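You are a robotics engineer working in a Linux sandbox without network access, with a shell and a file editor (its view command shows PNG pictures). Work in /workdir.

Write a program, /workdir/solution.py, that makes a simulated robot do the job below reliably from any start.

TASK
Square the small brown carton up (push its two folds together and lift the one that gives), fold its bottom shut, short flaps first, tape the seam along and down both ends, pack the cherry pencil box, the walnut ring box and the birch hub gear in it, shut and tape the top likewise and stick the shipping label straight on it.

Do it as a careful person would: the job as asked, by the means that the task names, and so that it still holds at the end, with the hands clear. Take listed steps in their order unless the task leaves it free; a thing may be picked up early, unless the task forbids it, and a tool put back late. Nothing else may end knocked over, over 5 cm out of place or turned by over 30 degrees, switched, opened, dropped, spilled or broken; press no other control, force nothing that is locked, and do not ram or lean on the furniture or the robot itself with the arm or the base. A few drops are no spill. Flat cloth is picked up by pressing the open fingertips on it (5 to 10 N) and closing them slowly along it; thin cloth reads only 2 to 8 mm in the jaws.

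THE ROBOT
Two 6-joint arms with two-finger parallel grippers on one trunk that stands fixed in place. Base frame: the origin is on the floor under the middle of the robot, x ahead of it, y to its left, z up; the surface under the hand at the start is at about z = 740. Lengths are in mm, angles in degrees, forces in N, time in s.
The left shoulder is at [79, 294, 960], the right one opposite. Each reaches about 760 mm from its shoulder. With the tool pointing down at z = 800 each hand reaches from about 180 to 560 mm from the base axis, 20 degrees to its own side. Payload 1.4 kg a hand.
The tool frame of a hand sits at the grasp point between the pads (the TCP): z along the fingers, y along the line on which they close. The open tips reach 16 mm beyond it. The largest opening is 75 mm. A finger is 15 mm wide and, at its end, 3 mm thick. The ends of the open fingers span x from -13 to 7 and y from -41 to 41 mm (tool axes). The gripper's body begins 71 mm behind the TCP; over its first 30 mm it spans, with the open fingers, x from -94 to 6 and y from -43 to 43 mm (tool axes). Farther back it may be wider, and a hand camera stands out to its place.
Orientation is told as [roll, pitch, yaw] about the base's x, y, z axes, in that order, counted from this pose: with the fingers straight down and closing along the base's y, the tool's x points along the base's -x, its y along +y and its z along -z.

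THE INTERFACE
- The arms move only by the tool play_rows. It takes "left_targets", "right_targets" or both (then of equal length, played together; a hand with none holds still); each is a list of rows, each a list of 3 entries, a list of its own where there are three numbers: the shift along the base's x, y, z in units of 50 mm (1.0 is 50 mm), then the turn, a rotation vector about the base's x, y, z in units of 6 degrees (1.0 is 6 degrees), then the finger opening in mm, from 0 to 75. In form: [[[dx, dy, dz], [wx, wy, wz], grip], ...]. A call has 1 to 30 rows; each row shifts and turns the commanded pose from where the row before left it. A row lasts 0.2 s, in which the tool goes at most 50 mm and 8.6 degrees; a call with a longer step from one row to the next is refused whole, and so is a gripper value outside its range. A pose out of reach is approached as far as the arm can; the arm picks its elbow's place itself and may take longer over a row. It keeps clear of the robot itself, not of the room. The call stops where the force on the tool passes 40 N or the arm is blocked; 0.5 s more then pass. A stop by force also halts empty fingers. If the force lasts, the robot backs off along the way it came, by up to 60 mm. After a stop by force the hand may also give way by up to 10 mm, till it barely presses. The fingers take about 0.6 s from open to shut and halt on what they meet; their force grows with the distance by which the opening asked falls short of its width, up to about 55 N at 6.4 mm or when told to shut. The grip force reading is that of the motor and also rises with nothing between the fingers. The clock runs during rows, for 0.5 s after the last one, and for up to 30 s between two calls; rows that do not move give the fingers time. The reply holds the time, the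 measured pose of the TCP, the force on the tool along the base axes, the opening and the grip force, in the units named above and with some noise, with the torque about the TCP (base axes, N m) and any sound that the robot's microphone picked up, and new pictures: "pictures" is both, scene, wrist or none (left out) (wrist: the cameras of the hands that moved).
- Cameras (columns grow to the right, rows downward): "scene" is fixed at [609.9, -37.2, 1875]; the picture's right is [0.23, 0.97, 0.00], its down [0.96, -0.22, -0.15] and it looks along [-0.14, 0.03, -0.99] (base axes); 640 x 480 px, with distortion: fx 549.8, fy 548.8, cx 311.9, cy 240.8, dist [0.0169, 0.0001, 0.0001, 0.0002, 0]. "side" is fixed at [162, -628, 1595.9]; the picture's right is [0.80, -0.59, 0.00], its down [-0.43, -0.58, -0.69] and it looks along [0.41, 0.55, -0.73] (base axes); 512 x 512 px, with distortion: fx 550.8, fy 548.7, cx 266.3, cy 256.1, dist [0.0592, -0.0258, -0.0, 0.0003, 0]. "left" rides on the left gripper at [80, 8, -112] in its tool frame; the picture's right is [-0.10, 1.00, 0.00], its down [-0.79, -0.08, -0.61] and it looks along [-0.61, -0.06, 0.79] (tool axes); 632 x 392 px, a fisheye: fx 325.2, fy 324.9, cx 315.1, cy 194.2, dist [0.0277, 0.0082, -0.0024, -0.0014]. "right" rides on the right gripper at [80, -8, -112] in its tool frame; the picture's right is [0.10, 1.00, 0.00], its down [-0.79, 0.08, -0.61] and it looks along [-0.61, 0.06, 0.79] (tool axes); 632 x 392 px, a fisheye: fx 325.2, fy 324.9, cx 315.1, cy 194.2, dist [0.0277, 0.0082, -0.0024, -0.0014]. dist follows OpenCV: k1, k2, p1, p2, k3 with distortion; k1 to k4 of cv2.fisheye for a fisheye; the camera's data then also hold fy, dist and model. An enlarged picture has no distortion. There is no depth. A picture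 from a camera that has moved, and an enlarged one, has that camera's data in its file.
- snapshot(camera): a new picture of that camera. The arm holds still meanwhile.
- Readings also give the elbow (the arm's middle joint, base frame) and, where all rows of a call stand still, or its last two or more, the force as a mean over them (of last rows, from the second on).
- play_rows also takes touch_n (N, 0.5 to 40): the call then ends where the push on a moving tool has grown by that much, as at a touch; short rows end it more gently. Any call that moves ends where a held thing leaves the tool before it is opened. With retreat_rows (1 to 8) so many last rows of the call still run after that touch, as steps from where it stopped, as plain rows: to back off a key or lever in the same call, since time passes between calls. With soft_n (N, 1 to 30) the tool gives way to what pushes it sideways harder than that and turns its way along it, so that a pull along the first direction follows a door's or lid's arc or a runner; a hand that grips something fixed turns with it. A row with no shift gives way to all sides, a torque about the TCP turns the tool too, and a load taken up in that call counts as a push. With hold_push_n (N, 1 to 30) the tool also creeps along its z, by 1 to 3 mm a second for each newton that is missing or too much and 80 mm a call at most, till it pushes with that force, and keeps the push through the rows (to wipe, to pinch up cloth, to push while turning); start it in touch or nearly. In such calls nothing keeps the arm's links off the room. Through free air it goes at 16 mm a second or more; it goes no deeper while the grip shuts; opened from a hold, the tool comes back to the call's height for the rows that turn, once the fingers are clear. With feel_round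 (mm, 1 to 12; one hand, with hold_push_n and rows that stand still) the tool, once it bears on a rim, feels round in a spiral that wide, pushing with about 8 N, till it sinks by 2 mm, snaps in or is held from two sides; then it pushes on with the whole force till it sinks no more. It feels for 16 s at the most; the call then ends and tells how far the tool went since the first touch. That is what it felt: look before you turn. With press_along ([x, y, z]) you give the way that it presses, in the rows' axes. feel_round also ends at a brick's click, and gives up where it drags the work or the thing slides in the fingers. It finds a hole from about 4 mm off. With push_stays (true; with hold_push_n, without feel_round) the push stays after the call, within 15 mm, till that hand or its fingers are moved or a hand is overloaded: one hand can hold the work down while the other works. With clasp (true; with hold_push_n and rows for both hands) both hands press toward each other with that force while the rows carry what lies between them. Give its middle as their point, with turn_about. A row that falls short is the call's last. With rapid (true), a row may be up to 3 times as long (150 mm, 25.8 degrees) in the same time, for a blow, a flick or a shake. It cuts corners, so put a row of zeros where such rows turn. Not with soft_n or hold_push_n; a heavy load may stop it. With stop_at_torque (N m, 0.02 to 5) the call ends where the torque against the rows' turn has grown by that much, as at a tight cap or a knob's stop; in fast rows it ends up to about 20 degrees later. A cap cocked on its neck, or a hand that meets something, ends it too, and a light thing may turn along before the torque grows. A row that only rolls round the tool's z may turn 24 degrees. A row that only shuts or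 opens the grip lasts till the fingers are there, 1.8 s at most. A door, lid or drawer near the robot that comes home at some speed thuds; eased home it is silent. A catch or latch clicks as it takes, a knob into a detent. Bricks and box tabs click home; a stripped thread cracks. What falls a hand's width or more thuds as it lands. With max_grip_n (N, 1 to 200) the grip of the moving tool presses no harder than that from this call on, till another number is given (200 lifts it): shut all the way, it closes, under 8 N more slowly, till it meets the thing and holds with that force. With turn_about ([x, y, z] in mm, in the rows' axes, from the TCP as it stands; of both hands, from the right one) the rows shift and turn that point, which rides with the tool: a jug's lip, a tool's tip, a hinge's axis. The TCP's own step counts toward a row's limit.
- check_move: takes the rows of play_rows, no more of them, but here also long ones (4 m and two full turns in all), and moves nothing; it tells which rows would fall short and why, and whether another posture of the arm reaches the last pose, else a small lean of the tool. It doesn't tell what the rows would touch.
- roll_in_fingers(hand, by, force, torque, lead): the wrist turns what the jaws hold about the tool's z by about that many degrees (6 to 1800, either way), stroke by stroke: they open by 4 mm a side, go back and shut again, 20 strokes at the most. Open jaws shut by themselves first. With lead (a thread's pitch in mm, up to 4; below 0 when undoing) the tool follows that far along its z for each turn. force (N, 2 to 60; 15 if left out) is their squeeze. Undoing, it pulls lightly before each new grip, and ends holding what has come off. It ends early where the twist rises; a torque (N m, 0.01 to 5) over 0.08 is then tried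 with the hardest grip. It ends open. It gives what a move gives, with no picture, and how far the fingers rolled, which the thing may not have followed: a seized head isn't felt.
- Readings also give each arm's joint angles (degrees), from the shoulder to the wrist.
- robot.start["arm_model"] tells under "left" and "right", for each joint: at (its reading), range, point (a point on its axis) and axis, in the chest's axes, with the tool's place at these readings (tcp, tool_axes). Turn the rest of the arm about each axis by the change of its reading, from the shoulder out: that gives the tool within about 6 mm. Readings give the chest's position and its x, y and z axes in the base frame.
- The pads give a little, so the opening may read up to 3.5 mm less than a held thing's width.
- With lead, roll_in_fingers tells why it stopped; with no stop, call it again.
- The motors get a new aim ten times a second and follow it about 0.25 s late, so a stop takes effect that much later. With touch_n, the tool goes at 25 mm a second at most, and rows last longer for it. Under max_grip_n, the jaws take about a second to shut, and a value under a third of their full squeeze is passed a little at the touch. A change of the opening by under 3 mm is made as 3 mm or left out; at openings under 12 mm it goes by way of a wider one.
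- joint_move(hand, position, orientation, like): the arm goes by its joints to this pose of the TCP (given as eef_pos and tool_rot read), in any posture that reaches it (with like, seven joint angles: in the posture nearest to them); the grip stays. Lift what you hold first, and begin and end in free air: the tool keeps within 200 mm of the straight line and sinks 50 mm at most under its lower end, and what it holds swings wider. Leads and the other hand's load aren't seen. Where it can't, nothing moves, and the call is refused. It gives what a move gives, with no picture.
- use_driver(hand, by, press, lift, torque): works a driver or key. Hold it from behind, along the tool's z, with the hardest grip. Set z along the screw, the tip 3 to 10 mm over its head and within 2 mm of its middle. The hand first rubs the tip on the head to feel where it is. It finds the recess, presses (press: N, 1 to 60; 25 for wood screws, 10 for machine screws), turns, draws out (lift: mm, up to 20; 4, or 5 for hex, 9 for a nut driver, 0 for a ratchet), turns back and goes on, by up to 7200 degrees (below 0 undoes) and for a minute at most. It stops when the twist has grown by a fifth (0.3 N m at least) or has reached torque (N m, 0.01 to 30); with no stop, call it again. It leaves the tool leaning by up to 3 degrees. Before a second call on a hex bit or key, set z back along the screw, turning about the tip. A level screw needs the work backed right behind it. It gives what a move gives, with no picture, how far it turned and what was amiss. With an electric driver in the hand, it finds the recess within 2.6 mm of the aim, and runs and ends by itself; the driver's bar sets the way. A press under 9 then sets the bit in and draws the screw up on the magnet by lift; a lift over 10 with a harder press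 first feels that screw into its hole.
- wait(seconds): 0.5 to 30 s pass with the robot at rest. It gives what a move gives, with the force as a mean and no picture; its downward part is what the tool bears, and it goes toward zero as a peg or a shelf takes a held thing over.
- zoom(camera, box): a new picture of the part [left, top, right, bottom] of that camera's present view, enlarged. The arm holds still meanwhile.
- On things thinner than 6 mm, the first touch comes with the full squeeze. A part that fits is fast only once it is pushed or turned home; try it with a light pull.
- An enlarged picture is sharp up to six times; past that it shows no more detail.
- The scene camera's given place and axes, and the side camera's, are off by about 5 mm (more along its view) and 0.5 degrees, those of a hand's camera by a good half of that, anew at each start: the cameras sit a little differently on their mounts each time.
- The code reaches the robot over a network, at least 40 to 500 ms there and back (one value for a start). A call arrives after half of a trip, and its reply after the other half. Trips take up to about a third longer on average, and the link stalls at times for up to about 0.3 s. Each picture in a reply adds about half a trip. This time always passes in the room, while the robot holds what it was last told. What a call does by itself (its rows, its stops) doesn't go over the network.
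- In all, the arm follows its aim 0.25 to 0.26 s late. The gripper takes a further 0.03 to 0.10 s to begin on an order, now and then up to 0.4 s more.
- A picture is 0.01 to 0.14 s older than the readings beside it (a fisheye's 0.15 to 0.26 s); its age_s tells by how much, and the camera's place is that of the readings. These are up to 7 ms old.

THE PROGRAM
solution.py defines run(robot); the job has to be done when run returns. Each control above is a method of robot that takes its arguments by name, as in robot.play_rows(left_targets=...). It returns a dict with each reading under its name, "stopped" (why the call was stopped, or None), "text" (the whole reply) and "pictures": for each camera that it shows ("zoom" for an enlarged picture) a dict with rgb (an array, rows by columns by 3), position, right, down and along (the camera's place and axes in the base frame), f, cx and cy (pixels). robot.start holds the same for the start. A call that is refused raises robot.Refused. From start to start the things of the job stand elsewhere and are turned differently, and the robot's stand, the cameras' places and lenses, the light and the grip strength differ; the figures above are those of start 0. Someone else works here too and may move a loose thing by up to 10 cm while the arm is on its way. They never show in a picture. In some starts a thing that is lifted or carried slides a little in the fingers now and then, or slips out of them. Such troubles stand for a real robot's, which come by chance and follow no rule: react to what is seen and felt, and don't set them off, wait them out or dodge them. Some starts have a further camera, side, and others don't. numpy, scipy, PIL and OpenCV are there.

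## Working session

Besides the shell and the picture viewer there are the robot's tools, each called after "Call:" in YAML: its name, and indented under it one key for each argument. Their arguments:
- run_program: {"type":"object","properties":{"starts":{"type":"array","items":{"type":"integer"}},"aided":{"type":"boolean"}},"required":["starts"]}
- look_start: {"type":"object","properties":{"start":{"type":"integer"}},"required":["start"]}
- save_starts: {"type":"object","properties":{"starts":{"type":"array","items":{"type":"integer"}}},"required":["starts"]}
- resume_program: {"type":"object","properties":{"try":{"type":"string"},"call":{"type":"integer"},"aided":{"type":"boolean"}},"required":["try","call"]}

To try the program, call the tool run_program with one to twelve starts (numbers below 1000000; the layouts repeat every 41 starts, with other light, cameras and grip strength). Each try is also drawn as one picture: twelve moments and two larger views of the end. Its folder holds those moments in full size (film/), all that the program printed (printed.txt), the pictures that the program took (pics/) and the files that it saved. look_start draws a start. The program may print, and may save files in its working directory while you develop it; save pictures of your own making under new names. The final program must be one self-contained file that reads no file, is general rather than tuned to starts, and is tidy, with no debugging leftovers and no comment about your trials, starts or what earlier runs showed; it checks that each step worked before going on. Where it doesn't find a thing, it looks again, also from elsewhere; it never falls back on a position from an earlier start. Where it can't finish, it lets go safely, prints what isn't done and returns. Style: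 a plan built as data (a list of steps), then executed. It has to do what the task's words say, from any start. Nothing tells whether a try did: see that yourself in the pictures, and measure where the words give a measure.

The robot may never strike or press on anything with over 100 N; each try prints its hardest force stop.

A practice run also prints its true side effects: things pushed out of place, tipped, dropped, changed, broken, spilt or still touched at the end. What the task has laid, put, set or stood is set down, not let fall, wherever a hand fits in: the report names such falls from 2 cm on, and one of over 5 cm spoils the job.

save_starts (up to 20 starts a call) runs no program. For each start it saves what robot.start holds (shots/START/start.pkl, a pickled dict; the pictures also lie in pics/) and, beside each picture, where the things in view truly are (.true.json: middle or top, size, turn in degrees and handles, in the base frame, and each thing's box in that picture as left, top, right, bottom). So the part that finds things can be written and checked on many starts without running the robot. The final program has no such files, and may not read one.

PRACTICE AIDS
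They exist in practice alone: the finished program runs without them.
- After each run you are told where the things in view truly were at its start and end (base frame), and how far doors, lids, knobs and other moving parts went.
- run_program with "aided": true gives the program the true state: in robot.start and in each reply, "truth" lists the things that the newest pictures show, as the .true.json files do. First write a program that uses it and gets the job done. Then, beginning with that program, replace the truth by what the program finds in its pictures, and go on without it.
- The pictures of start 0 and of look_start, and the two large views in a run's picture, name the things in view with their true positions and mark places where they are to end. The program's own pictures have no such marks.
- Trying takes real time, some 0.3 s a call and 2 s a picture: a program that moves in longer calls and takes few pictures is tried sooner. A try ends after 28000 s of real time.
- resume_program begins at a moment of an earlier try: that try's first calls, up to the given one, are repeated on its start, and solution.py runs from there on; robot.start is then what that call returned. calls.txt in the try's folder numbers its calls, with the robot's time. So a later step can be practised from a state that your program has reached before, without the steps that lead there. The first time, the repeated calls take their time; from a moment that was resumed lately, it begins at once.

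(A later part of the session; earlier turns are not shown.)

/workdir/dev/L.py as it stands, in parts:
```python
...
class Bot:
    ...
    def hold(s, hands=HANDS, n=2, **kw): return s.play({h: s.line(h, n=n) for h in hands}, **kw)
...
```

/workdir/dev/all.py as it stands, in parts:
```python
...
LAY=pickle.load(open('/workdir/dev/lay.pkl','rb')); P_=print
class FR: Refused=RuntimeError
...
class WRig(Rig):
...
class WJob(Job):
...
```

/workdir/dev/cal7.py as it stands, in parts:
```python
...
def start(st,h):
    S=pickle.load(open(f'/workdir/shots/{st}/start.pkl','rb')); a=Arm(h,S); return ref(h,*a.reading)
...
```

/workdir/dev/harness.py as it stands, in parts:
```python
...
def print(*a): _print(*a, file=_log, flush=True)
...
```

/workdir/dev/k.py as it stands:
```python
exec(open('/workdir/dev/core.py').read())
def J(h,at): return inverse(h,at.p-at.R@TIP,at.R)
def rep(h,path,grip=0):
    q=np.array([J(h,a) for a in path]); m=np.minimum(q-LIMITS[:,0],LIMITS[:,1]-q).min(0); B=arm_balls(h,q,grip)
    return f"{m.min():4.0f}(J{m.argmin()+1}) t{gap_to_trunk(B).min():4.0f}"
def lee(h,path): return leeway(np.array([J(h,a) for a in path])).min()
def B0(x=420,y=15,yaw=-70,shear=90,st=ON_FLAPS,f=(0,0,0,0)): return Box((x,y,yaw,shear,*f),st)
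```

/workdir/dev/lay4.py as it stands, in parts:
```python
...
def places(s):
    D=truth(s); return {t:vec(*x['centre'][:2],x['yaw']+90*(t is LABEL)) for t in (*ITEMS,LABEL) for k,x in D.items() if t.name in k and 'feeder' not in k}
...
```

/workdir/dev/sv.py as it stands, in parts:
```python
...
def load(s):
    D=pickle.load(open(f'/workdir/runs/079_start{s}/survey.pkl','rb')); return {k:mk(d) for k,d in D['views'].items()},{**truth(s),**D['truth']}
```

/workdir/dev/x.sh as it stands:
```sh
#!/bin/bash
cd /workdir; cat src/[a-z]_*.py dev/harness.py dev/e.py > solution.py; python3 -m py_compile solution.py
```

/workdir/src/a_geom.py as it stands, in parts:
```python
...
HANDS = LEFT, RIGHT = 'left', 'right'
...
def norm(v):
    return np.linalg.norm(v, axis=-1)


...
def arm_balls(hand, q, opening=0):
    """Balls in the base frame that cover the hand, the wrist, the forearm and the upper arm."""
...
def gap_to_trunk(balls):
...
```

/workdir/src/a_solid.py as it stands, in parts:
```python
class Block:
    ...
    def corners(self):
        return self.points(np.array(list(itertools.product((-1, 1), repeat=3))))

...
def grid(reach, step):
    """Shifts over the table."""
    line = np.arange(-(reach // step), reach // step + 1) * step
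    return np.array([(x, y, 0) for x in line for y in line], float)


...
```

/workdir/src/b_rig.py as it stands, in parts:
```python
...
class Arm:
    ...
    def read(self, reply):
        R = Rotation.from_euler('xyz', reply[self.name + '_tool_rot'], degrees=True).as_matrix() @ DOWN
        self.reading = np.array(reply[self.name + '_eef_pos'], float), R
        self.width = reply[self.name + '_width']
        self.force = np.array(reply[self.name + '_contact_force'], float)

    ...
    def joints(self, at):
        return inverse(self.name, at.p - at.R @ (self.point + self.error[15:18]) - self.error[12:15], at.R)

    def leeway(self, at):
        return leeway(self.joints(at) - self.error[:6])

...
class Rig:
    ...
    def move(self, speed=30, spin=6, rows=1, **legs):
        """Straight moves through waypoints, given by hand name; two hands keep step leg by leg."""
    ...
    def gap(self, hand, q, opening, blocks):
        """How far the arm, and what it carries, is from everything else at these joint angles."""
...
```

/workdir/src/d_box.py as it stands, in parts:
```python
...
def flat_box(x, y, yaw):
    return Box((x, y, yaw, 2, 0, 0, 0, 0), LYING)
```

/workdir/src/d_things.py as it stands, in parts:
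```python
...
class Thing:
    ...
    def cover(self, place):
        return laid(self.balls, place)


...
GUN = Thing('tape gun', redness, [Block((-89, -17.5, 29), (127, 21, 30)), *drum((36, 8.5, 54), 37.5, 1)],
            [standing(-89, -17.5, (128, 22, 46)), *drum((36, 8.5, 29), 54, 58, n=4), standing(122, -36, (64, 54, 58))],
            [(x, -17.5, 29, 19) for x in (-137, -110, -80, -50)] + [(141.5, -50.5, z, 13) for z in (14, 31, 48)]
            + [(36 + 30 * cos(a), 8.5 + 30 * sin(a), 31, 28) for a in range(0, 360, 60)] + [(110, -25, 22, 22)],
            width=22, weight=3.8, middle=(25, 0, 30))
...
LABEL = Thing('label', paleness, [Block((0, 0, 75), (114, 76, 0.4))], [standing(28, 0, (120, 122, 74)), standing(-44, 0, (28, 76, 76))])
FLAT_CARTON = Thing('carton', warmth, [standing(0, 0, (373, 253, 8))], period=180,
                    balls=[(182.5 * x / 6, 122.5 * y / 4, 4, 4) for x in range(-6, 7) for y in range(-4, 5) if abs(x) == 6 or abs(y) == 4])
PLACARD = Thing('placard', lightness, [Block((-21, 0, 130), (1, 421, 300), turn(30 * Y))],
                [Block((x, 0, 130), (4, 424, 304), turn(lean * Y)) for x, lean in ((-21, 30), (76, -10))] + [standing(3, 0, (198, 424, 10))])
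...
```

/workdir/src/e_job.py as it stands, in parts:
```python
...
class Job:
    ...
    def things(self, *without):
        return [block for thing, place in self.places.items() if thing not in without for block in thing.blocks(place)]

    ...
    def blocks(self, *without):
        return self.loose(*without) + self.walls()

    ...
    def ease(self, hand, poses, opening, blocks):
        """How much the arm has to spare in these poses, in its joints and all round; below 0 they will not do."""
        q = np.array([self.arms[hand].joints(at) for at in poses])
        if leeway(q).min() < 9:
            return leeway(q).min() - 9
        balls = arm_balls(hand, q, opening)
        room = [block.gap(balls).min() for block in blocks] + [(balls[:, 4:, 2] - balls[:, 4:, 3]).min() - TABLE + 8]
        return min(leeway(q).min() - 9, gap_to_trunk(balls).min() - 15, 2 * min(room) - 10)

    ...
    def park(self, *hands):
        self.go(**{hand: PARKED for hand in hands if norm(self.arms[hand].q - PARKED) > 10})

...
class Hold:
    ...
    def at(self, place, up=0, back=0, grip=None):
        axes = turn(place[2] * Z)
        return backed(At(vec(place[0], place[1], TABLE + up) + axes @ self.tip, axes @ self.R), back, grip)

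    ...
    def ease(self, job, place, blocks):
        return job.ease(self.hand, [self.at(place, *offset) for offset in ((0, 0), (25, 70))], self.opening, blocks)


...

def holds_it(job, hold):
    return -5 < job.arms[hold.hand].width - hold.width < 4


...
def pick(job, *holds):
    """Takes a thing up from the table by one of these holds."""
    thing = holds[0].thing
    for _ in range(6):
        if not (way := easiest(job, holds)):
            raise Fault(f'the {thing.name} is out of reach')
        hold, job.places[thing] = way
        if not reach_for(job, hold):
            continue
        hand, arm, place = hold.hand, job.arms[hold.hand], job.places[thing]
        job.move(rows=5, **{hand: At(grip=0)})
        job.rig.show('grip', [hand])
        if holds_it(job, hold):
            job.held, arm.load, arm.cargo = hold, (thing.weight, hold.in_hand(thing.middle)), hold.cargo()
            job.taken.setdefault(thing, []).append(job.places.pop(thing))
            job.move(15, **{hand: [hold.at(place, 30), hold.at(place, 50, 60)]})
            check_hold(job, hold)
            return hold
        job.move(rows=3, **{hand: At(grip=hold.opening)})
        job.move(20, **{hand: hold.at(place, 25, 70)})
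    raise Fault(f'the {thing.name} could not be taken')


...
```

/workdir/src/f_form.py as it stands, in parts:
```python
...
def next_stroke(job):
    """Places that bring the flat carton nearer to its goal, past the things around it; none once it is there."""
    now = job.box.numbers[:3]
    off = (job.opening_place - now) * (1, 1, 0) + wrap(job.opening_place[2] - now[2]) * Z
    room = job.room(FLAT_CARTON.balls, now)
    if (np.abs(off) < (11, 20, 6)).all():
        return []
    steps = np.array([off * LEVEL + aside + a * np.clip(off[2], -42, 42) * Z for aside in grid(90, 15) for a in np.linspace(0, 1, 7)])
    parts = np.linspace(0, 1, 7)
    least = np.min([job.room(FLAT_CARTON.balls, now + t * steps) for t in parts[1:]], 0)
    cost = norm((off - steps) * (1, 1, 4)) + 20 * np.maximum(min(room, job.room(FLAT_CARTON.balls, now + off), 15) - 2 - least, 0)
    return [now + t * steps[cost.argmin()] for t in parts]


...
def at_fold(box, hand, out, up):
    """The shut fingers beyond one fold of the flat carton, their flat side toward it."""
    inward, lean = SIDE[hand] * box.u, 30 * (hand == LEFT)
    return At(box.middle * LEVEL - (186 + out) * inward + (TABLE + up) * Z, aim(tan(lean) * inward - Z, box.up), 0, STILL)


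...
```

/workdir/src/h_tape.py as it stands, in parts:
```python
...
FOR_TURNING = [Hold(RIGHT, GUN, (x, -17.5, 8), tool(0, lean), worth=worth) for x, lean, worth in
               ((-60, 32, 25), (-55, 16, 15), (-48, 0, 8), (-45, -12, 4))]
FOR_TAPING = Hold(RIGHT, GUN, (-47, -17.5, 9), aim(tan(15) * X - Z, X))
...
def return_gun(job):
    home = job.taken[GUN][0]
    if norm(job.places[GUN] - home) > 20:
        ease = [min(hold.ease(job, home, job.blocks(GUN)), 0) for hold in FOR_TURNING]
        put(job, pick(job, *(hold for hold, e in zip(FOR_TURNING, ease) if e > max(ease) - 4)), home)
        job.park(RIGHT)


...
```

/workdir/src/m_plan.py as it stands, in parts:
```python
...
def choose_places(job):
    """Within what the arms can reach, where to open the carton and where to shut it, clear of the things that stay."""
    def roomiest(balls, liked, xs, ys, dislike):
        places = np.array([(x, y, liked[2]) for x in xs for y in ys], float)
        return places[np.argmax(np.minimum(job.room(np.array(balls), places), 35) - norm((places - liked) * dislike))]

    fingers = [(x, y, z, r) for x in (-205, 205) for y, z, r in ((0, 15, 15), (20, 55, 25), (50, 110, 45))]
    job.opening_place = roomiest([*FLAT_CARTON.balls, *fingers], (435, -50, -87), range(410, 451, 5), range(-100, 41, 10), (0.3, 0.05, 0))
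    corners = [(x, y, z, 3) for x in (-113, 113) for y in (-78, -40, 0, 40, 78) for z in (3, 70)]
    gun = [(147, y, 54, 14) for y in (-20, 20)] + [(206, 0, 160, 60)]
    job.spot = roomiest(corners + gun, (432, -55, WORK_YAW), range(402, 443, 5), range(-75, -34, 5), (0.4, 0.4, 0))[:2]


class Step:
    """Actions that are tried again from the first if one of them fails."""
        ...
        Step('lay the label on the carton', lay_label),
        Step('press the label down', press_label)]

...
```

```bash
cd /workdir; cat > dev/o18.py <<'E'
exec(open('/workdir/dev/all.py').read().split("if __name__")[0])
for s in (12,15,33,16,25,21):
    FR.start=pickle.load(open(f'/workdir/shots/{s}/start.pkl','rb')); j=WJob(WRig()); j.rig.job=j; L=LAY[s]; j.table=L['table']; j.box=None
    j.places={t:L[t.name] for t in (PLACARD,GUN,LABEL)}; home=j.places[GUN]
    print(s,'gun',home,'label',j.places[LABEL],'cargo gap',min(b.gap(GUN.cover(home)) for b in LABEL.blocks(j.places[LABEL])).round(1), 'true gap', min(b.gap(np.c_[np.vstack([x.corners() for x in GUN.blocks(home)]),np.zeros(8*len(GUN.bulk))]) for b in LABEL.blocks(j.places[LABEL])).round(1))
    for h in FOR_TURNING+[FOR_TAPING]:
        P=[h.at(home,*o) for o in ((0,0),(25,70),(30,0),(50,60))]; q=np.array([j.right.joints(p) for p in P]); B=arm_balls(RIGHT,q,h.opening)
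        print('   ',h.tip,'ease',round(h.ease(j,home,j.blocks(GUN)),1),'lee',leeway(q).round(),'trunk',gap_to_trunk(B).round(),'label',np.min([b.gap(B) for b in LABEL.blocks(j.places[LABEL])],0).round())
E
python3 dev/o18.py
```

```text
12 gun [ 344.2 -449.1   -2. ] label [ 537. -467.   -4.] cargo gap -9.9 true gap -9.3
    [-60.  -17.5   8. ] ease -6.7 lee [22. 26. 24. 29.] trunk [ 8. 38.  8. 53.] label [166. 229. 174. 226.]
    [-55.  -17.5   8. ] ease -5.3 lee [37. 42. 39. 45.] trunk [10. 59. 25. 58.] label [132. 188. 140. 195.]
    [-48.  -17.5   8. ] ease 28.7 lee [54. 38. 53. 35.] trunk [44. 65. 64. 64.] label [ 94. 140. 105. 151.]
    [-45.  -17.5   8. ] ease 15.9 lee [44. 25. 39. 22.] trunk [72. 70. 71. 69.] label [ 56. 104.  78. 117.]
    [-47.  -17.5   9. ] ease -26.8 lee [-18. -14. -18. -15.] trunk [18. 43. 19. 55.] label [139. 197. 157. 198.]
15 gun [ 514.9 -455.    14. ] label [ 485. -312.  -16.] cargo gap -13.3 true gap -0.1
    [-60.  -17.5   8. ] ease 51.9 lee [66. 64. 66. 61.] trunk [72. 67. 71. 67.] label [ 70. 106.  77. 108.]
    [-55.  -17.5   8. ] ease 33.3 lee [57. 42. 52. 39.] trunk [74. 71. 73. 70.] label [ 51.  96.  67. 101.]
    [-48.  -17.5   8. ] ease 6.6 lee [32. 16. 28. 12.] trunk [78. 76. 77. 76.] label [30. 84. 46. 91.]
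    [-45.  -17.5   8. ] ease -29.4 lee [  6. -20.  -0. -23.] trunk [81. 81. 81. 81.] label [ 20.  91.  29. 104.]
    [-47.  -17.5   9. ] ease -26.2 lee [-17. -15. -17. -15.] trunk [73. 68. 71. 68.] label [72. 92. 72. 97.]
33 gun [ 336.9 -507.6   10. ] label [ 516. -470.    3.] cargo gap -11.3 true gap -5.2
    [-60.  -17.5   8. ] ease 32.3 lee [41. 46. 43. 48.] trunk [67. 62. 65. 61.] label [155. 217. 164. 214.]
    [-55.  -17.5   8. ] ease 38.6 lee [50. 48. 52. 44.] trunk [68. 63. 67. 63.] label [122. 179. 130. 187.]
    [-48.  -17.5   8. ] ease 26.9 lee [55. 36. 49. 33.] trunk [71. 67. 69. 67.] label [ 82. 133.  96. 144.]
    [-45.  -17.5   8. ] ease 15.8 lee [43. 25. 38. 22.] trunk [73. 71. 72. 70.] label [ 55.  99.  67. 112.]
    [-47.  -17.5   9. ] ease -2.5 lee [ 6. 10.  6.  9.] trunk [68. 62. 66. 62.] label [128. 185. 147. 186.]
16 gun [ 371.6 -548.     5. ] label [ 451. -416.    7.] cargo gap 1.6 true gap 4.8
    [-60.  -17.5   8. ] ease 42.2 lee [51. 54. 53. 55.] trunk [69. 64. 68. 63.] label [ 94. 149. 107. 147.]
    [-55.  -17.5   8. ] ease 37.0 lee [63. 46. 58. 43.] trunk [71. 66. 69. 66.] label [ 71. 129.  84. 132.]
    [-48.  -17.5   8. ] ease 21.3 lee [48. 30. 42. 27.] trunk [73. 70. 72. 70.] label [ 47. 106.  59. 113.]
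    [-45.  -17.5   8. ] ease 6.8 lee [34. 16. 29. 13.] trunk [76. 74. 75. 74.] label [ 36.  87.  42. 100.]
    [-47.  -17.5   9. ] ease -9.8 lee [-1.  2. -1.  2.] trunk [70. 65. 68. 64.] label [105. 123. 105. 125.]
25 gun [ 329.2 -326.6    6. ] label [ 578. -269.  -26.] cargo gap 57.5 true gap 40.4
    [-60.  -17.5   8. ] ease -3.7 lee [ 5. 12.  8. 15.] trunk [-45.   4. -23.   5.] label [215. 276. 222. 276.]
    [-55.  -17.5   8. ] ease -29.8 lee [22. 29. 24. 32.] trunk [-15.  26.  15.  28.] label [182. 230. 188. 236.]
    [-48.  -17.5   8. ] ease 13.1 lee [40. 41. 41. 37.] trunk [28. 61. 53. 60.] label [139. 180. 153. 188.]
    [-45.  -17.5   8. ] ease 20.1 lee [50. 29. 44. 26.] trunk [63. 66. 68. 66.] label [ 93. 143. 115. 154.]
    [-47.  -17.5   9. ] ease -43.0 lee [-34. -30. -34. -31.] trunk [ 2. 32.  4. 35.] label [185. 248. 200. 247.]
21 gun [ 416.8 -449.5  -14. ] label [ 653. -371.   18.] cargo gap 97.0 true gap 83.9
    [-60.  -17.5   8. ] ease 12.2 lee [30. 29. 32. 33.] trunk [27. 33. 27. 50.] label [206. 263. 213. 263.]
    [-55.  -17.5   8. ] ease 40.4 lee [49. 52. 51. 52.] trunk [56. 62. 63. 62.] label [178. 224. 184. 230.]
    [-48.  -17.5   8. ] ease 24.1 lee [51. 33. 46. 30.] trunk [72. 69. 71. 69.] label [148. 180. 154. 189.]
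    [-45.  -17.5   8. ] ease 5.2 lee [33. 14. 28. 12.] trunk [76. 74. 75. 74.] label [115. 147. 133. 158.]
    [-47.  -17.5   9. ] ease -54.5 lee [-45. -44. -45. -44.] trunk [66. 59. 64. 58.] label [193. 238. 207. 238.]
```

```bash
cd /workdir; python3 - <<'E'
def sub(f,a,b,n=1):
    s=open(f).read(); assert a in s,(f,a); open(f,'w').write(s.replace(a,b,n))
f='src/e_job.py'
sub(f,"""        if leeway(q).min() < 9:
            return leeway(q).min() - 9
""","""        if leeway(q).min() < -3:
            return leeway(q).min() - 50
""")
sub(f,"""def holds_it(job, hold):""","""def with_room(job, thing, place):
    \"\"\"A place near this one from which the thing can be lifted straight up.\"\"\"
    shifts = np.array([shift for shift in grid(30, 5) if norm(shift) <= 30])
    balls = np.concatenate([thing.cover(place + shifts) + (0, 0, up, 0) for up in (0, 25, 50)], -2)
    room = np.min([block.gap(balls) for block in job.things(thing)], 0)
    return place + shifts[np.argmax(np.minimum(room, 14) - 0.2 * norm(shifts))]


def holds_it(job, hold):""")
sub(f,"""            job.move(15, **{hand: [hold.at(place, 30), hold.at(place, 50, 60)]})
            check_hold""","""            place = with_room(job, thing, place)
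            job.move(15, **{hand: [hold.at(place, 5), hold.at(place, 30), hold.at(place, 50, 60)]})
            check_hold""")
f='src/h_tape.py'
sub(f,"""    home = job.taken[GUN][0]
    if norm(job.places[GUN] - home) > 20:""","""    home = with_room(job, GUN, job.taken[GUN][0])
    if norm(job.places[GUN] - job.taken[GUN][0]) > 20:""")
E
cat > dev/o19.py <<'E'
exec(open('/workdir/dev/all.py').read().split("if __name__")[0])
for s in (2,29,7):
    L=LAY[s]; print(s,L['label'],L['placard'],L['table'],L['tape gun'])
    FR.start=pickle.load(open(f'/workdir/shots/{s}/start.pkl','rb')); j=WJob(WRig()); j.places={t:L[t.name] for t in (PLACARD,GUN,LABEL)}
    for x in (405,415,435):
      for y in (20,40,60):
        o=[]
        for yaw in (-92,-87,-81):
          box=flat_box(x,y,yaw); P=[at_fold(box,RIGHT,*a) for a in ((20,35),(16,0),(0,5))]; q=np.array([j.right.joints(p) for p in P]); B=arm_balls(RIGHT,q,0)
          g=np.min([b.gap(B) for b in j.things()],0); o.append(f"{g.min():.0f}/{j.room(FLAT_CARTON.balls,(x,y,yaw)):.0f}")
        print('  ',x,y,o)
E
python3 dev/o19.py; python3 dev/all.py 12 15 33 25 | cut -c1-300
```

```text
2 [ 506. -244.  -20.] [719.5 118.2   2.1] [531.5 -17.8   0. ] [ 461.5 -437.8   -2. ]
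   405 20 ['-11/8', '-9/16', '-8/21']
   405 40 ['3/27', '1/35', '7/41']
   405 60 ['15/47', '13/55', '18/61']
   415 20 ['-11/7', '-15/16', '-10/22']
   415 40 ['5/26', '-3/34', '0/42']
   415 60 ['14/46', '13/54', '15/60']
   435 20 ['-16/9', '-11/15', '-17/16']
   435 40 ['-8/28', '-4/34', '1/36']
   435 60 ['10/48', '13/53', '17/40']
29 [ 509. -252.    6.] [720.3 -48.7  -0.3] [492.3 -56.7   0. ] [ 392.3 -476.7   22. ]
   405 20 ['-8/19', '-6/28', '-4/36']
   405 40 ['9/38', '12/48', '14/56']
   405 60 ['18/58', '22/68', '26/63']
   415 20 ['-9/18', '-9/27', '-5/35']
   415 40 ['8/37', '10/47', '13/53']
   415 60 ['18/57', '21/66', '25/53']
   435 20 ['-12/15', '-11/25', '-11/31']
   435 40 ['6/35', '8/44', '9/33']
   435 60 ['17/55', '19/51', '22/33']
7 [ 526. -303.  -10.] [ 761.3 -144.9   -5.6] [549.3 -56.9   0. ] [ 399.3 -486.9   -2. ]
   405 20 ['32/68', '27/76', '35/83']
   405 40 ['45/88', '43/96', '50/103']
   405 60 ['61/108', '61/116', '68/107']
   415 20 ['27/68', '25/77', '31/83']
   415 40 ['40/88', '42/96', '48/96']
   415 60 ['57/108', '60/114', '66/98']
   435 20 ['21/69', '27/74', '30/74']
   435 40 ['36/89', '43/92', '46/76']
   435 60 ['54/108', '60/94', '64/78']
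12 [425, -70][422, -55] hubL[440,320,0] ringL[420,420,0] tapeR[359,-464,52] | turn_gun r:labe=3 
15 [435, 30][432, -55] ringL[500,360,0] tapeR[485,-485,38] | turn_gun r:labe=0 
33 [410, 30][402, -55] ringR[240,220,0] ringL[420,320,0] pencL[420,420,0] tapeR[307,-523,10] | make_room l:wall=7 | turn_gun r:labe=1 | pack l:wall=7 
25 [410, -20][402, -55] hubL[360,360,0] tapeR[329,-342,42] | stand_on_flaps C:plac=9 
```

```bash
cd /workdir; python3 - <<'E'
def sub(f,a,b,n=1):
    s=open(f).read(); assert a in s,(f,a); open(f,'w').write(s.replace(a,b,n))
f='src/m_plan.py'
sub(f,"((0, 15, 15), (20, 55, 25), (50, 110, 45))]","((0, 15, 15), (20, 55, 25), (70, 80, 20), (50, 110, 45))]")
sub(f,"(435, -50, -87), range(410, 451, 5), range(-100, 41, 10)","(435, -50, -85), range(410, 451, 5), range(-100, 61, 10)")
sub('src/f_form.py',"(11, 20, 6)","(11, 15, 5)")
sub(f,"""        Step('press the label down', press_label)]""","""        Step('press the label down', press_label),
        Step('draw the hands clear', lambda job: job.park(*HANDS))]""")
E
python3 dev/all.py 1 2 7 9 18 26 29 25 23 | cut -c1-300; cat dev/e.py; dev/x.sh
```

```text
 1 [410, -40][402, -60] hubL[420,320,0] tapeR[340,-459,26] |  
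 2 [450, 60][437, -35] hubL[540,300,0] | open_flat rJ3=-6 FAULT open_flat: reach
 7 [435, 40][432, -55] pencL[360,340,-30] hubL[500,340,0] tapeR[399,-502,28] | open_flat l:penc=2 
 9 [430, -50][432, -55] ringL[460,300,0] hubL[480,400,0] tapeR[335,-524,16] |  
18 [430, 40][432, -55] tapeR[488,-428,41] |  
26 [435, 20][432, -55] hubL[320,300,-30] ringL[460,440,0] tapeR[491,-528,36] |  
29 [430, 60][417, -35] ringL[420,360,0] pencL[520,360,-90] tapeR[392,-477,28] |  
25 [410, -30][402, -55] hubL[360,360,0] tapeR[329,-342,42] | stand_on_flaps C:plac=9 
23 [410, 10][402, -60] ringL[460,300,0] hubL[520,400,0] tapeR[429,-462,32] |  
def exp(robot):
    drive(robot)
```

```bash
cd /workdir; cat src/j_pack.py; sed -i 's/(435, -50, -85), range(410, 451, 5)/(435, -50, -85), range(410, 436, 5)/' src/m_plan.py;  python3 dev/all.py 2 7 | cut -c1-300
```

```text
# ----------------------------------------------------------------------------- packing

def across(hand, thing, lean, x=0, tilt=0):
    """A hold across a thing, the fingers leaning along it, and tilted if need be."""
    return Hold(hand, thing, (x + 7 * sin(lean), 0, GRIP_HEIGHT[thing] + 7 * sin(lean) + 24 * abs(sin(tilt))),
                turn(tilt * X) @ aim(tan(lean) * X - Z, -X), worth=25 - 1.2 * abs(tilt))


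def all_holds(hand, thing):
    holds = [across(hand, thing, lean, x, tilt) for lean in (0, 20, 35, 48) for x in (0, -40, 40) if abs(x) < thing.span / 3
             for tilt in ((0,) if thing is GEAR else (0, -19, 19))]
    by_hub = [Hold(hand, GEAR, (4, 0, 20), turn(a * Z) @ tool(0, lean), 25, 3) for a in (0, 15) for lean in (-15, 46, 49, 52)]
    return holds + by_hub * (thing is GEAR)


GRIP_HEIGHT = {PENCIL_BOX: 13, RING_BOX: 17, GEAR: 1}
PACKING = {GEAR: (across(LEFT, GEAR, 35), (77, 28), 14),                # the hold, the fingertips' place in the carton, their tilt
           RING_BOX: (across(LEFT, RING_BOX, 16, 20), (39, 30), 16),
           PENCIL_BOX: (across(LEFT, PENCIL_BOX, 35, 42), (72, -28), -12)}
FLOOR = TABLE + 2.5 * BOARD


def in_the_way(job):
    """Where the carton and the hands at it will sweep over the table, as long as it is still to be formed."""
    if job.box.stance == UPRIGHT:
        return []
    return [*(lying(*place, (390, 270, 60)) for place in np.linspace(job.box.numbers[:3], job.opening_place, 6)[1:]),
            lying(*job.opening_place, (490, 110, 60)), lying(*job.spot, WORK_YAW, (300, 230, 60)),
            lying(*FORMING[:2], FORMING[2] + 10, (430, 250, 60)), lying(*TURNING, (330, 220, 60))]


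def lies_ready(job, thing, place):
    """Whether the thing is out of the carton's way there, and the left hand can take it for packing."""
    box = job.box if job.box.stance == UPRIGHT else Box((*(TURNING + 15 * Y), 90, 0, 0, 0, 0), UPRIGHT)
    blocks = job.things(thing) + job.walls() + box.plates()
    return all(block.gap(thing.cover(place)) > 0 for block in in_the_way(job)) and any(
        PACKING[thing][0].ease(job, place + (0, 0, a), blocks) > 3 for a in range(0, 360, thing.period))


def lay_ready(job, thing):
    """Moves a thing, if need be from one hand to the other, to where it lies ready."""
    holds = {hand: all_holds(hand, thing) for hand in HANDS}
    for _ in range(3):
        blocks, start = job.blocks(thing), job.places[thing]
        if lies_ready(job, thing, start):
            return
        hand = LEFT if easiest(job, holds[LEFT]) else RIGHT
        job.park(OTHER[hand])
        hold = pick(job, *holds[hand])
        places = [vec(x, y, a) for x in range(240, 660, 20) for y in range(-100, 480, 20) for a in range(-90, 91, 30)]
        for place in sorted(places, key=lambda p: norm((p - (420, 330, 0)) * (1, 1, 0.3))):
            balls = thing.cover(place)
            if (job.margin(balls[:, :3]).min() > 55 and hold.ease(job, place, blocks) > 0 and min(block.gap(balls) for block in blocks) > 35
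                    and (hand == RIGHT or lies_ready(job, thing, place))):
                break
        else:
            place = start
        put(job, hold, place)
    raise Fault(f'there is no good place for the {thing.name}')


def make_room(job):
    for thing in sorted(ITEMS, key=lambda item: -job.places[item][1]):
        lay_ready(job, thing)
    job.park(*HANDS)


def pack(job, thing):
    """Sets a thing down in the carton; the hand leans so that it and its camera pass between the flaps."""
    hold, place, tilt = PACKING[thing]

    def inside(up):
        box = job.box
        height = FLOOR + hold.tip[2] * cos(tilt) + thing.width / 2 * abs(sin(tilt)) + up
        return At(box.at(*place) * LEVEL + height * Z, turn(tilt * box.u) @ hold.at((0, 0, box.yaw)).R, None, STILL)

    lay_ready(job, thing)
    pick(job, hold)
    job.go(left=inside(195))
    check_hold(job, hold)
    job.find_box(LEFT, shear=2)
    job.move(15, left=inside(150))
    for up in (110, 55):
        job.rig.settle(LEFT)
        job.move(8, left=inside(up)); job.rig.show(f'in {up}', [LEFT]); job.rig.seen()
    job.move(6, left=inside(1)); job.rig.show('down', [LEFT]); job.rig.seen(); job.rig.dlook('side', job.box.at(), 330, 'in')
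    job.rig.rest()
    if job.left.now.p[2] > inside(14).p[2]:
        raise Fault(f'the {thing.name} does not reach the bottom of the carton')
    release(job, hold, 10)
    job.packed.append(thing)
    job.move(10, left=inside(185)); job.rig.seen()
 2 [435, 60][437, -35] hubL[540,300,0] tapeR[462,-453,40] | stand_on_flaps C:hub =3 
 7 [435, 40][432, -55] pencL[360,340,-30] hubL[500,340,0] tapeR[399,-502,28] | open_flat l:penc=2 
```

```bash
cd /workdir; sed -i 's/lying(\*job.opening_place, (490, 110, 60))/lying(*job.opening_place, (530, 140, 60))/; s/return all(block.gap(thing.cover(place)) > 0 for block in in_the_way(job))/return all(block.gap(thing.cover(place)) > 8 for block in in_the_way(job))/' src/j_pack.py; python3 dev/all.py | cut -c1-300 | grep -v "|  $"; dev/x.sh
```

```text
 4 [435, -50][432, -55] pencL[420,320,0] ringL[560,380,0] hubL[420,420,0] tapeR[438,-564,26] | make_room l:wall=6 
 5 [435, -30][432, -55] pencL[420,320,0] hubL[540,400,0] ringL[280,380,0] tapeR[418,-562,30] | make_room l:wall=8 | pack l:wall=8 
 7 [435, 40][432, -55] pencL[520,360,-90] hubL[360,340,0] tapeR[399,-502,28] | make_room ltrunk=7 
12 [430, -50][422, -55] hubL[440,320,0] ringL[420,420,0] tapeR[359,-464,52] | turn_gun r:labe=3 
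13 [435, -30][432, -55]  | make_room lJ4=-23 FAULT make_room: reach
14 [435, -50][432, -55] ringL[420,320,0] pencL[320,320,-90] hubL[520,320,30] tapeR[426,-591,22] | make_room l:ring=7 
15 [435, 20][432, -55] ringL[500,360,0] tapeR[485,-485,38] | turn_gun r:labe=0 
20 [435, -50][432, -55] hubL[460,420,0] tapeR[339,-503,22] | make_room l:penc=8 
21 [435, -50][432, -55] pencL[420,320,0] ringL[420,420,0] hubL[520,420,0] tapeR[417,-465,34] | return_gun rtrunk=10 
24 [435, -30][432, -55] pencL[400,340,60] hubL[320,380,-30] tapeR[387,-447,32] | pack l:penc=8 
25 [410, -30][402, -55] hubL[360,360,0] tapeR[329,-342,42] | stand_on_flaps C:plac=9 
27 [435, -50][432, -55] ringL[420,400,0] hubL[520,380,0] tapeR[505,-559,32] | make_room l:ring=7 l:penc=8 
33 [410, 20][402, -55] hubL[420,340,0] ringR[300,260,-30] ringL[320,340,0] pencL[520,320,-90] tapeR[307,-523,10] | make_room l:wall=6 | turn_gun r:labe=1 
34 [430, 0][432, -55] hubL[380,300,0] tapeR[382,-419,34] | return_gun rtrunk=9 
```

Call:
run_program:
  starts: [42,66,76,43,53,56,74,41,48,67,50,59]
  aided: true

```text
start 42: the program ran to its end; ended at 680 s after 366 calls; force stops 0; side effects: none; picture: runs/092_start42/film.png
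truly, at the start (base frame, mm): small brown carton middle [315.0, 75.0, 742.0], turned -96.0 degrees; cherry pencil box middle [337.0, 422.0, 757.0], turned -174.0 degrees; small brown carton inside top [271.0, 80.0, 818.0], turned -96.0 degrees; walnut ring box middle [312.0, 278.0, 760.0], turned -54.0 degrees; birch hub gear middle [462.0, 230.0, 754.0], turned -117.0 degrees; shipping label middle [529.0, -356.0, 815.0], turned -70.0 degrees; small brown carton back wall middle [300.0, -74.0, 751.0], turned to 178.0 degrees (shut 90.0, open 0.0); small brown carton back bottom flap middle [211.0, -65.0, 751.0], turned to 0.0 degrees (shut 90.0, open 0.0); small brown carton right wall middle [296.0, -109.0, 744.0], turned to 2.0 degrees (shut 90.0, open 0.0); small brown carton right bottom flap middle [212.0, -100.0, 744.0], turned to -0.0 degrees (shut 90.0, open 0.0); small brown carton front bottom flap middle [227.0, 84.0, 742.0], turned to 0.0 degrees (shut 90.0, open 0.0); small brown carton back top flap middle [388.0, -83.0, 751.0], turned to 0.0 degrees (shut 90.0, open 0.0); small brown carton left wall middle [319.0, 110.0, 748.0], turned to 2.0 degrees (shut 90.0, open 0.0); small brown carton left bottom flap middle [234.0, 119.0, 748.0], turned to 0.0 degrees (shut 90.0, open 0.0); small brown carton right top flap middle [381.0, -118.0, 744.0], turned to -0.0 degrees (shut 90.0, open 0.0); small brown carton front top flap middle [403.0, 66.0, 742.0], turned to 0.0 degrees (shut 90.0, open 0.0)
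truly, at the end (base frame, mm): small brown carton middle [398.0, -107.0, 866.0], turned -30.0 degrees; cherry pencil box middle [337.0, 422.0, 757.0], turned -174.0 degrees; small brown carton inside top [436.0, -41.0, 911.0], turned -30.0 degrees; walnut ring box middle [312.0, 278.0, 760.0], turned -54.0 degrees; birch hub gear middle [431.0, 318.0, 754.0], turned -150.0 degrees; shipping label middle [529.0, -356.0, 815.0], turned -70.0 degrees; red tape gun middle [348.0, -457.0, 769.0], turned 21.0 degrees; small brown carton front bottom flap middle [417.0, -74.0, 917.0], turned to 90.1 degrees (shut 90.0, open 0.0); small brown carton right bottom flap middle [500.0, -78.0, 913.0], turned to 89.8 degrees (shut 90.0, open 0.0); label feeder middle [553.0, -347.0, 777.0], turned -70.0 degrees; small brown carton left bottom flap middle [373.0, -3.0, 913.0], turned to 90.0 degrees (shut 90.0, open 0.0); small brown carton right wall middle [533.0, -97.0, 866.0], turned to 90.2 degrees (shut 90.0, open 0.0); small brown carton left wall middle [340.0, 16.0, 866.0], turned to 90.2 degrees (shut 90.0, open 0.0); small brown carton front top flap middle [398.0, -107.0, 778.0], turned to 1.1 degrees (shut 90.0, open 0.0); small brown carton back bottom flap middle [455.0, -7.0, 917.0], turned to 90.1 degrees (shut 90.0, open 0.0); small brown carton back wall middle [475.0, 26.0, 866.0], turned to 89.8 degrees (shut 90.0, open 0.0)
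truly, parts that move: small brown carton back wall turns from 90 (shut) to 0 (open) degrees: 178 at the start, 45 to 178 on the way, 89.8 at the end; small brown carton back bottom flap turns from 90 (shut) to 0 (open) degrees: 0 at the start, -23.4 to 90.3 on the way, 90.1 at the end; small brown carton right wall turns from 90 (shut) to 0 (open) degrees: 2 at the start, 2 to 135 on the way, 90.2 at the end; small brown carton right bottom flap turns from 90 (shut) to 0 (open) degrees: -0 at the start, -5.5 to 95.7 on the way, 89.8 at the end; small brown carton front bottom flap turns from 90 (shut) to 0 (open) degrees: 0 at the start, -3.9 to 90.3 on the way, 90.1 at the end; small brown carton back top flap turns from 90 (shut) to 0 (open) degrees: 0 at the start, -1.2 to 9.8 on the way, 0.3 at the end; small brown carton left wall turns from 90 (shut) to 0 (open) degrees: 2 at the start, 2 to 135 on the way, 90.2 at the end; small brown carton left bottom flap turns from 90 (shut) to 0 (open) degrees: 0 at the start, -5.9 to 164.8 on the way, 90 at the end

start 66: the program ran to its end; ended at 1188 s after 775 calls; force stops 4, the hardest at 40 N; side effects: none; picture: runs/092_start66/film.png
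truly, at the start (base frame, mm): small brown carton middle [313.0, 95.0, 742.0], turned -79.0 degrees; cherry pencil box middle [456.0, 344.0, 757.0], turned 60.0 degrees; small brown carton inside top [269.0, 86.0, 818.0], turned -79.0 degrees; walnut ring box middle [281.0, 306.0, 760.0], turned 39.0 degrees; birch hub gear middle [214.0, 440.0, 754.0], turned -163.0 degrees; shipping label middle [578.0, -269.0, 815.0], turned -116.0 degrees; small brown carton back bottom flap middle [254.0, -70.0, 751.0], turned to 0.0 degrees (shut 90.0, open 0.0); small brown carton back wall middle [341.0, -53.0, 751.0], turned to 178.0 degrees (shut 90.0, open 0.0); small brown carton front bottom flap middle [226.0, 77.0, 742.0], turned to 0.0 degrees (shut 90.0, open 0.0); small brown carton right bottom flap middle [265.0, -103.0, 744.0], turned to -0.0 degrees (shut 90.0, open 0.0); small brown carton right wall middle [348.0, -87.0, 744.0], turned to 2.0 degrees (shut 90.0, open 0.0); small brown carton left bottom flap middle [223.0, 113.0, 748.0], turned to 0.0 degrees (shut 90.0, open 0.0); small brown carton left wall middle [306.0, 129.0, 748.0], turned to 2.0 degrees (shut 90.0, open 0.0); small brown carton left top flap middle [389.0, 145.0, 748.0], turned to 0.0 degrees (shut 90.0, open 0.0); small brown carton back top flap middle [429.0, -36.0, 751.0], turned to 0.0 degrees (shut 90.0, open 0.0); small brown carton front top flap middle [400.0, 112.0, 742.0], turned to 0.0 degrees (shut 90.0, open 0.0)
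truly, at the end (base frame, mm): small brown carton middle [484.0, 7.0, 792.0], turned -40.0 degrees; cherry pencil box middle [440.0, -91.0, 764.0], turned -39.0 degrees; small brown carton inside top [434.0, -52.0, 748.0], turned -40.0 degrees; walnut ring box middle [467.0, -31.0, 765.0], turned 48.0 degrees; birch hub gear middle [512.0, -73.0, 761.0], turned -160.0 degrees; shipping label middle [578.0, -269.0, 815.0], turned -116.0 degrees; red tape gun middle [383.0, -304.0, 769.0], turned 32.0 degrees; small brown carton back top flap middle [409.0, -81.0, 843.0], turned to 90.2 degrees (shut 90.0, open 0.0); small brown carton back wall middle [384.0, -110.0, 792.0], turned to 89.9 degrees (shut 90.0, open 0.0); small brown carton right top flap middle [490.0, -99.0, 839.0], turned to 90.0 degrees (shut 90.0, open 0.0); small brown carton right wall middle [519.0, -124.0, 792.0], turned to 90.1 degrees (shut 90.0, open 0.0); label feeder middle [601.0, -280.0, 777.0], turned -116.0 degrees; small brown carton left top flap middle [378.0, -4.0, 839.0], turned to 90.0 degrees (shut 90.0, open 0.0); small brown carton front top flap middle [459.0, -22.0, 843.0], turned to 90.3 degrees (shut 90.0, open 0.0); small brown carton back bottom flap middle [409.0, -81.0, 742.0], turned to 90.0 degrees (shut 90.0, open 0.0); small brown carton left wall middle [348.0, 20.0, 792.0], turned to 90.1 degrees (shut 90.0, open 0.0)
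truly, parts that move: small brown carton back bottom flap turns from 90 (shut) to 0 (open) degrees: 0 at the start, -24 to 90.3 on the way, 90 at the end; small brown carton back wall turns from 90 (shut) to 0 (open) degrees: 178 at the start, 45 to 178 on the way, 89.9 at the end; small brown carton front bottom flap turns from 90 (shut) to 0 (open) degrees: 0 at the start, -2.8 to 90.4 on the way, 90 at the end; small brown carton right bottom flap turns from 90 (shut) to 0 (open) degrees: -0 at the start, -5 to 104.8 on the way, 89.7 at the end; small brown carton right wall turns from 90 (shut) to 0 (open) degrees: 2 at the start, 2 to 135 on the way, 90.1 at the end; small brown carton left bottom flap turns from 90 (shut) to 0 (open) degrees: 0 at the start, -5.9 to 166.2 on the way, 89.7 at the end; small brown carton left wall turns from 90 (shut) to 0 (open) degrees: 2 at the start, 2 to 135 on the way, 90.1 at the end; small brown carton left top flap turns from 90 (shut) to 0 (open) degrees: 0 at the start, -1.6 to 166.6 on the way, 90 at the end

start 76: the program ran to its end; ended at 631 s after 369 calls; force stops 0; side effects: none; picture: runs/092_start76/film.png
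truly, at the start (base frame, mm): cherry pencil box middle [352.0, 231.0, 757.0], turned 83.0 degrees; small brown carton inside top [482.0, -63.0, 818.0], turned -107.0 degrees; walnut ring box middle [491.0, 342.0, 760.0], turned 18.0 degrees; birch hub gear middle [699.0, -42.0, 754.0], turned -149.0 degrees; shipping label middle [695.0, -390.0, 815.0], turned -96.0 degrees; small brown carton back bottom flap middle [396.0, -194.0, 751.0], turned to 0.0 degrees (shut 90.0, open 0.0); small brown carton right bottom flap middle [390.0, -229.0, 744.0], turned to -0.0 degrees (shut 90.0, open 0.0); small brown carton back wall middle [482.0, -219.0, 751.0], turned to 178.0 degrees (shut 90.0, open 0.0); small brown carton right wall middle [471.0, -253.0, 744.0], turned to 2.0 degrees (shut 90.0, open 0.0); small brown carton front bottom flap middle [439.0, -50.0, 742.0], turned to 0.0 degrees (shut 90.0, open 0.0); small brown carton left bottom flap middle [453.0, -18.0, 748.0], turned to 0.0 degrees (shut 90.0, open 0.0); small brown carton back top flap middle [567.0, -244.0, 751.0], turned to 0.0 degrees (shut 90.0, open 0.0); small brown carton right top flap middle [553.0, -277.0, 744.0], turned to -0.0 degrees (shut 90.0, open 0.0); small brown carton left wall middle [534.0, -42.0, 748.0], turned to 2.0 degrees (shut 90.0, open 0.0); small brown carton front top flap middle [609.0, -101.0, 742.0], turned to 0.0 degrees (shut 90.0, open 0.0); small brown carton left top flap middle [616.0, -66.0, 748.0], turned to 0.0 degrees (shut 90.0, open 0.0)
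truly, at the end (base frame, mm): small brown carton middle [397.0, -116.0, 866.0], turned -37.0 degrees; cherry pencil box middle [386.0, 337.0, 757.0], turned 120.0 degrees; small brown carton inside top [444.0, -55.0, 911.0], turned -37.0 degrees; walnut ring box middle [491.0, 342.0, 760.0], turned 18.0 degrees; birch hub gear middle [524.0, 235.0, 754.0], turned -179.0 degrees; shipping label middle [695.0, -390.0, 815.0], turned -96.0 degrees; small brown carton front bottom flap middle [420.0, -85.0, 917.0], turned to 90.1 degrees (shut 90.0, open 0.0); small brown carton right bottom flap middle [502.0, -99.0, 913.0], turned to 89.8 degrees (shut 90.0, open 0.0); small brown carton right wall middle [533.0, -122.0, 866.0], turned to 90.0 degrees (shut 90.0, open 0.0); small brown carton left bottom flap middle [385.0, -10.0, 913.0], turned to 89.8 degrees (shut 90.0, open 0.0); small brown carton front top flap middle [398.0, -115.0, 778.0], turned to 1.4 degrees (shut 90.0, open 0.0); small brown carton back bottom flap middle [467.0, -23.0, 917.0], turned to 90.1 degrees (shut 90.0, open 0.0); small brown carton left wall middle [354.0, 13.0, 866.0], turned to 90.0 degrees (shut 90.0, open 0.0); small brown carton right top flap middle [532.0, -121.0, 782.0], turned to 0.9 degrees (shut 90.0, open 0.0); small brown carton back wall middle [489.0, 7.0, 866.0], turned to 90.0 degrees (shut 90.0, open 0.0); small brown carton left top flap middle [353.0, 13.0, 782.0], turned to -1.1 degrees (shut 90.0, open 0.0)
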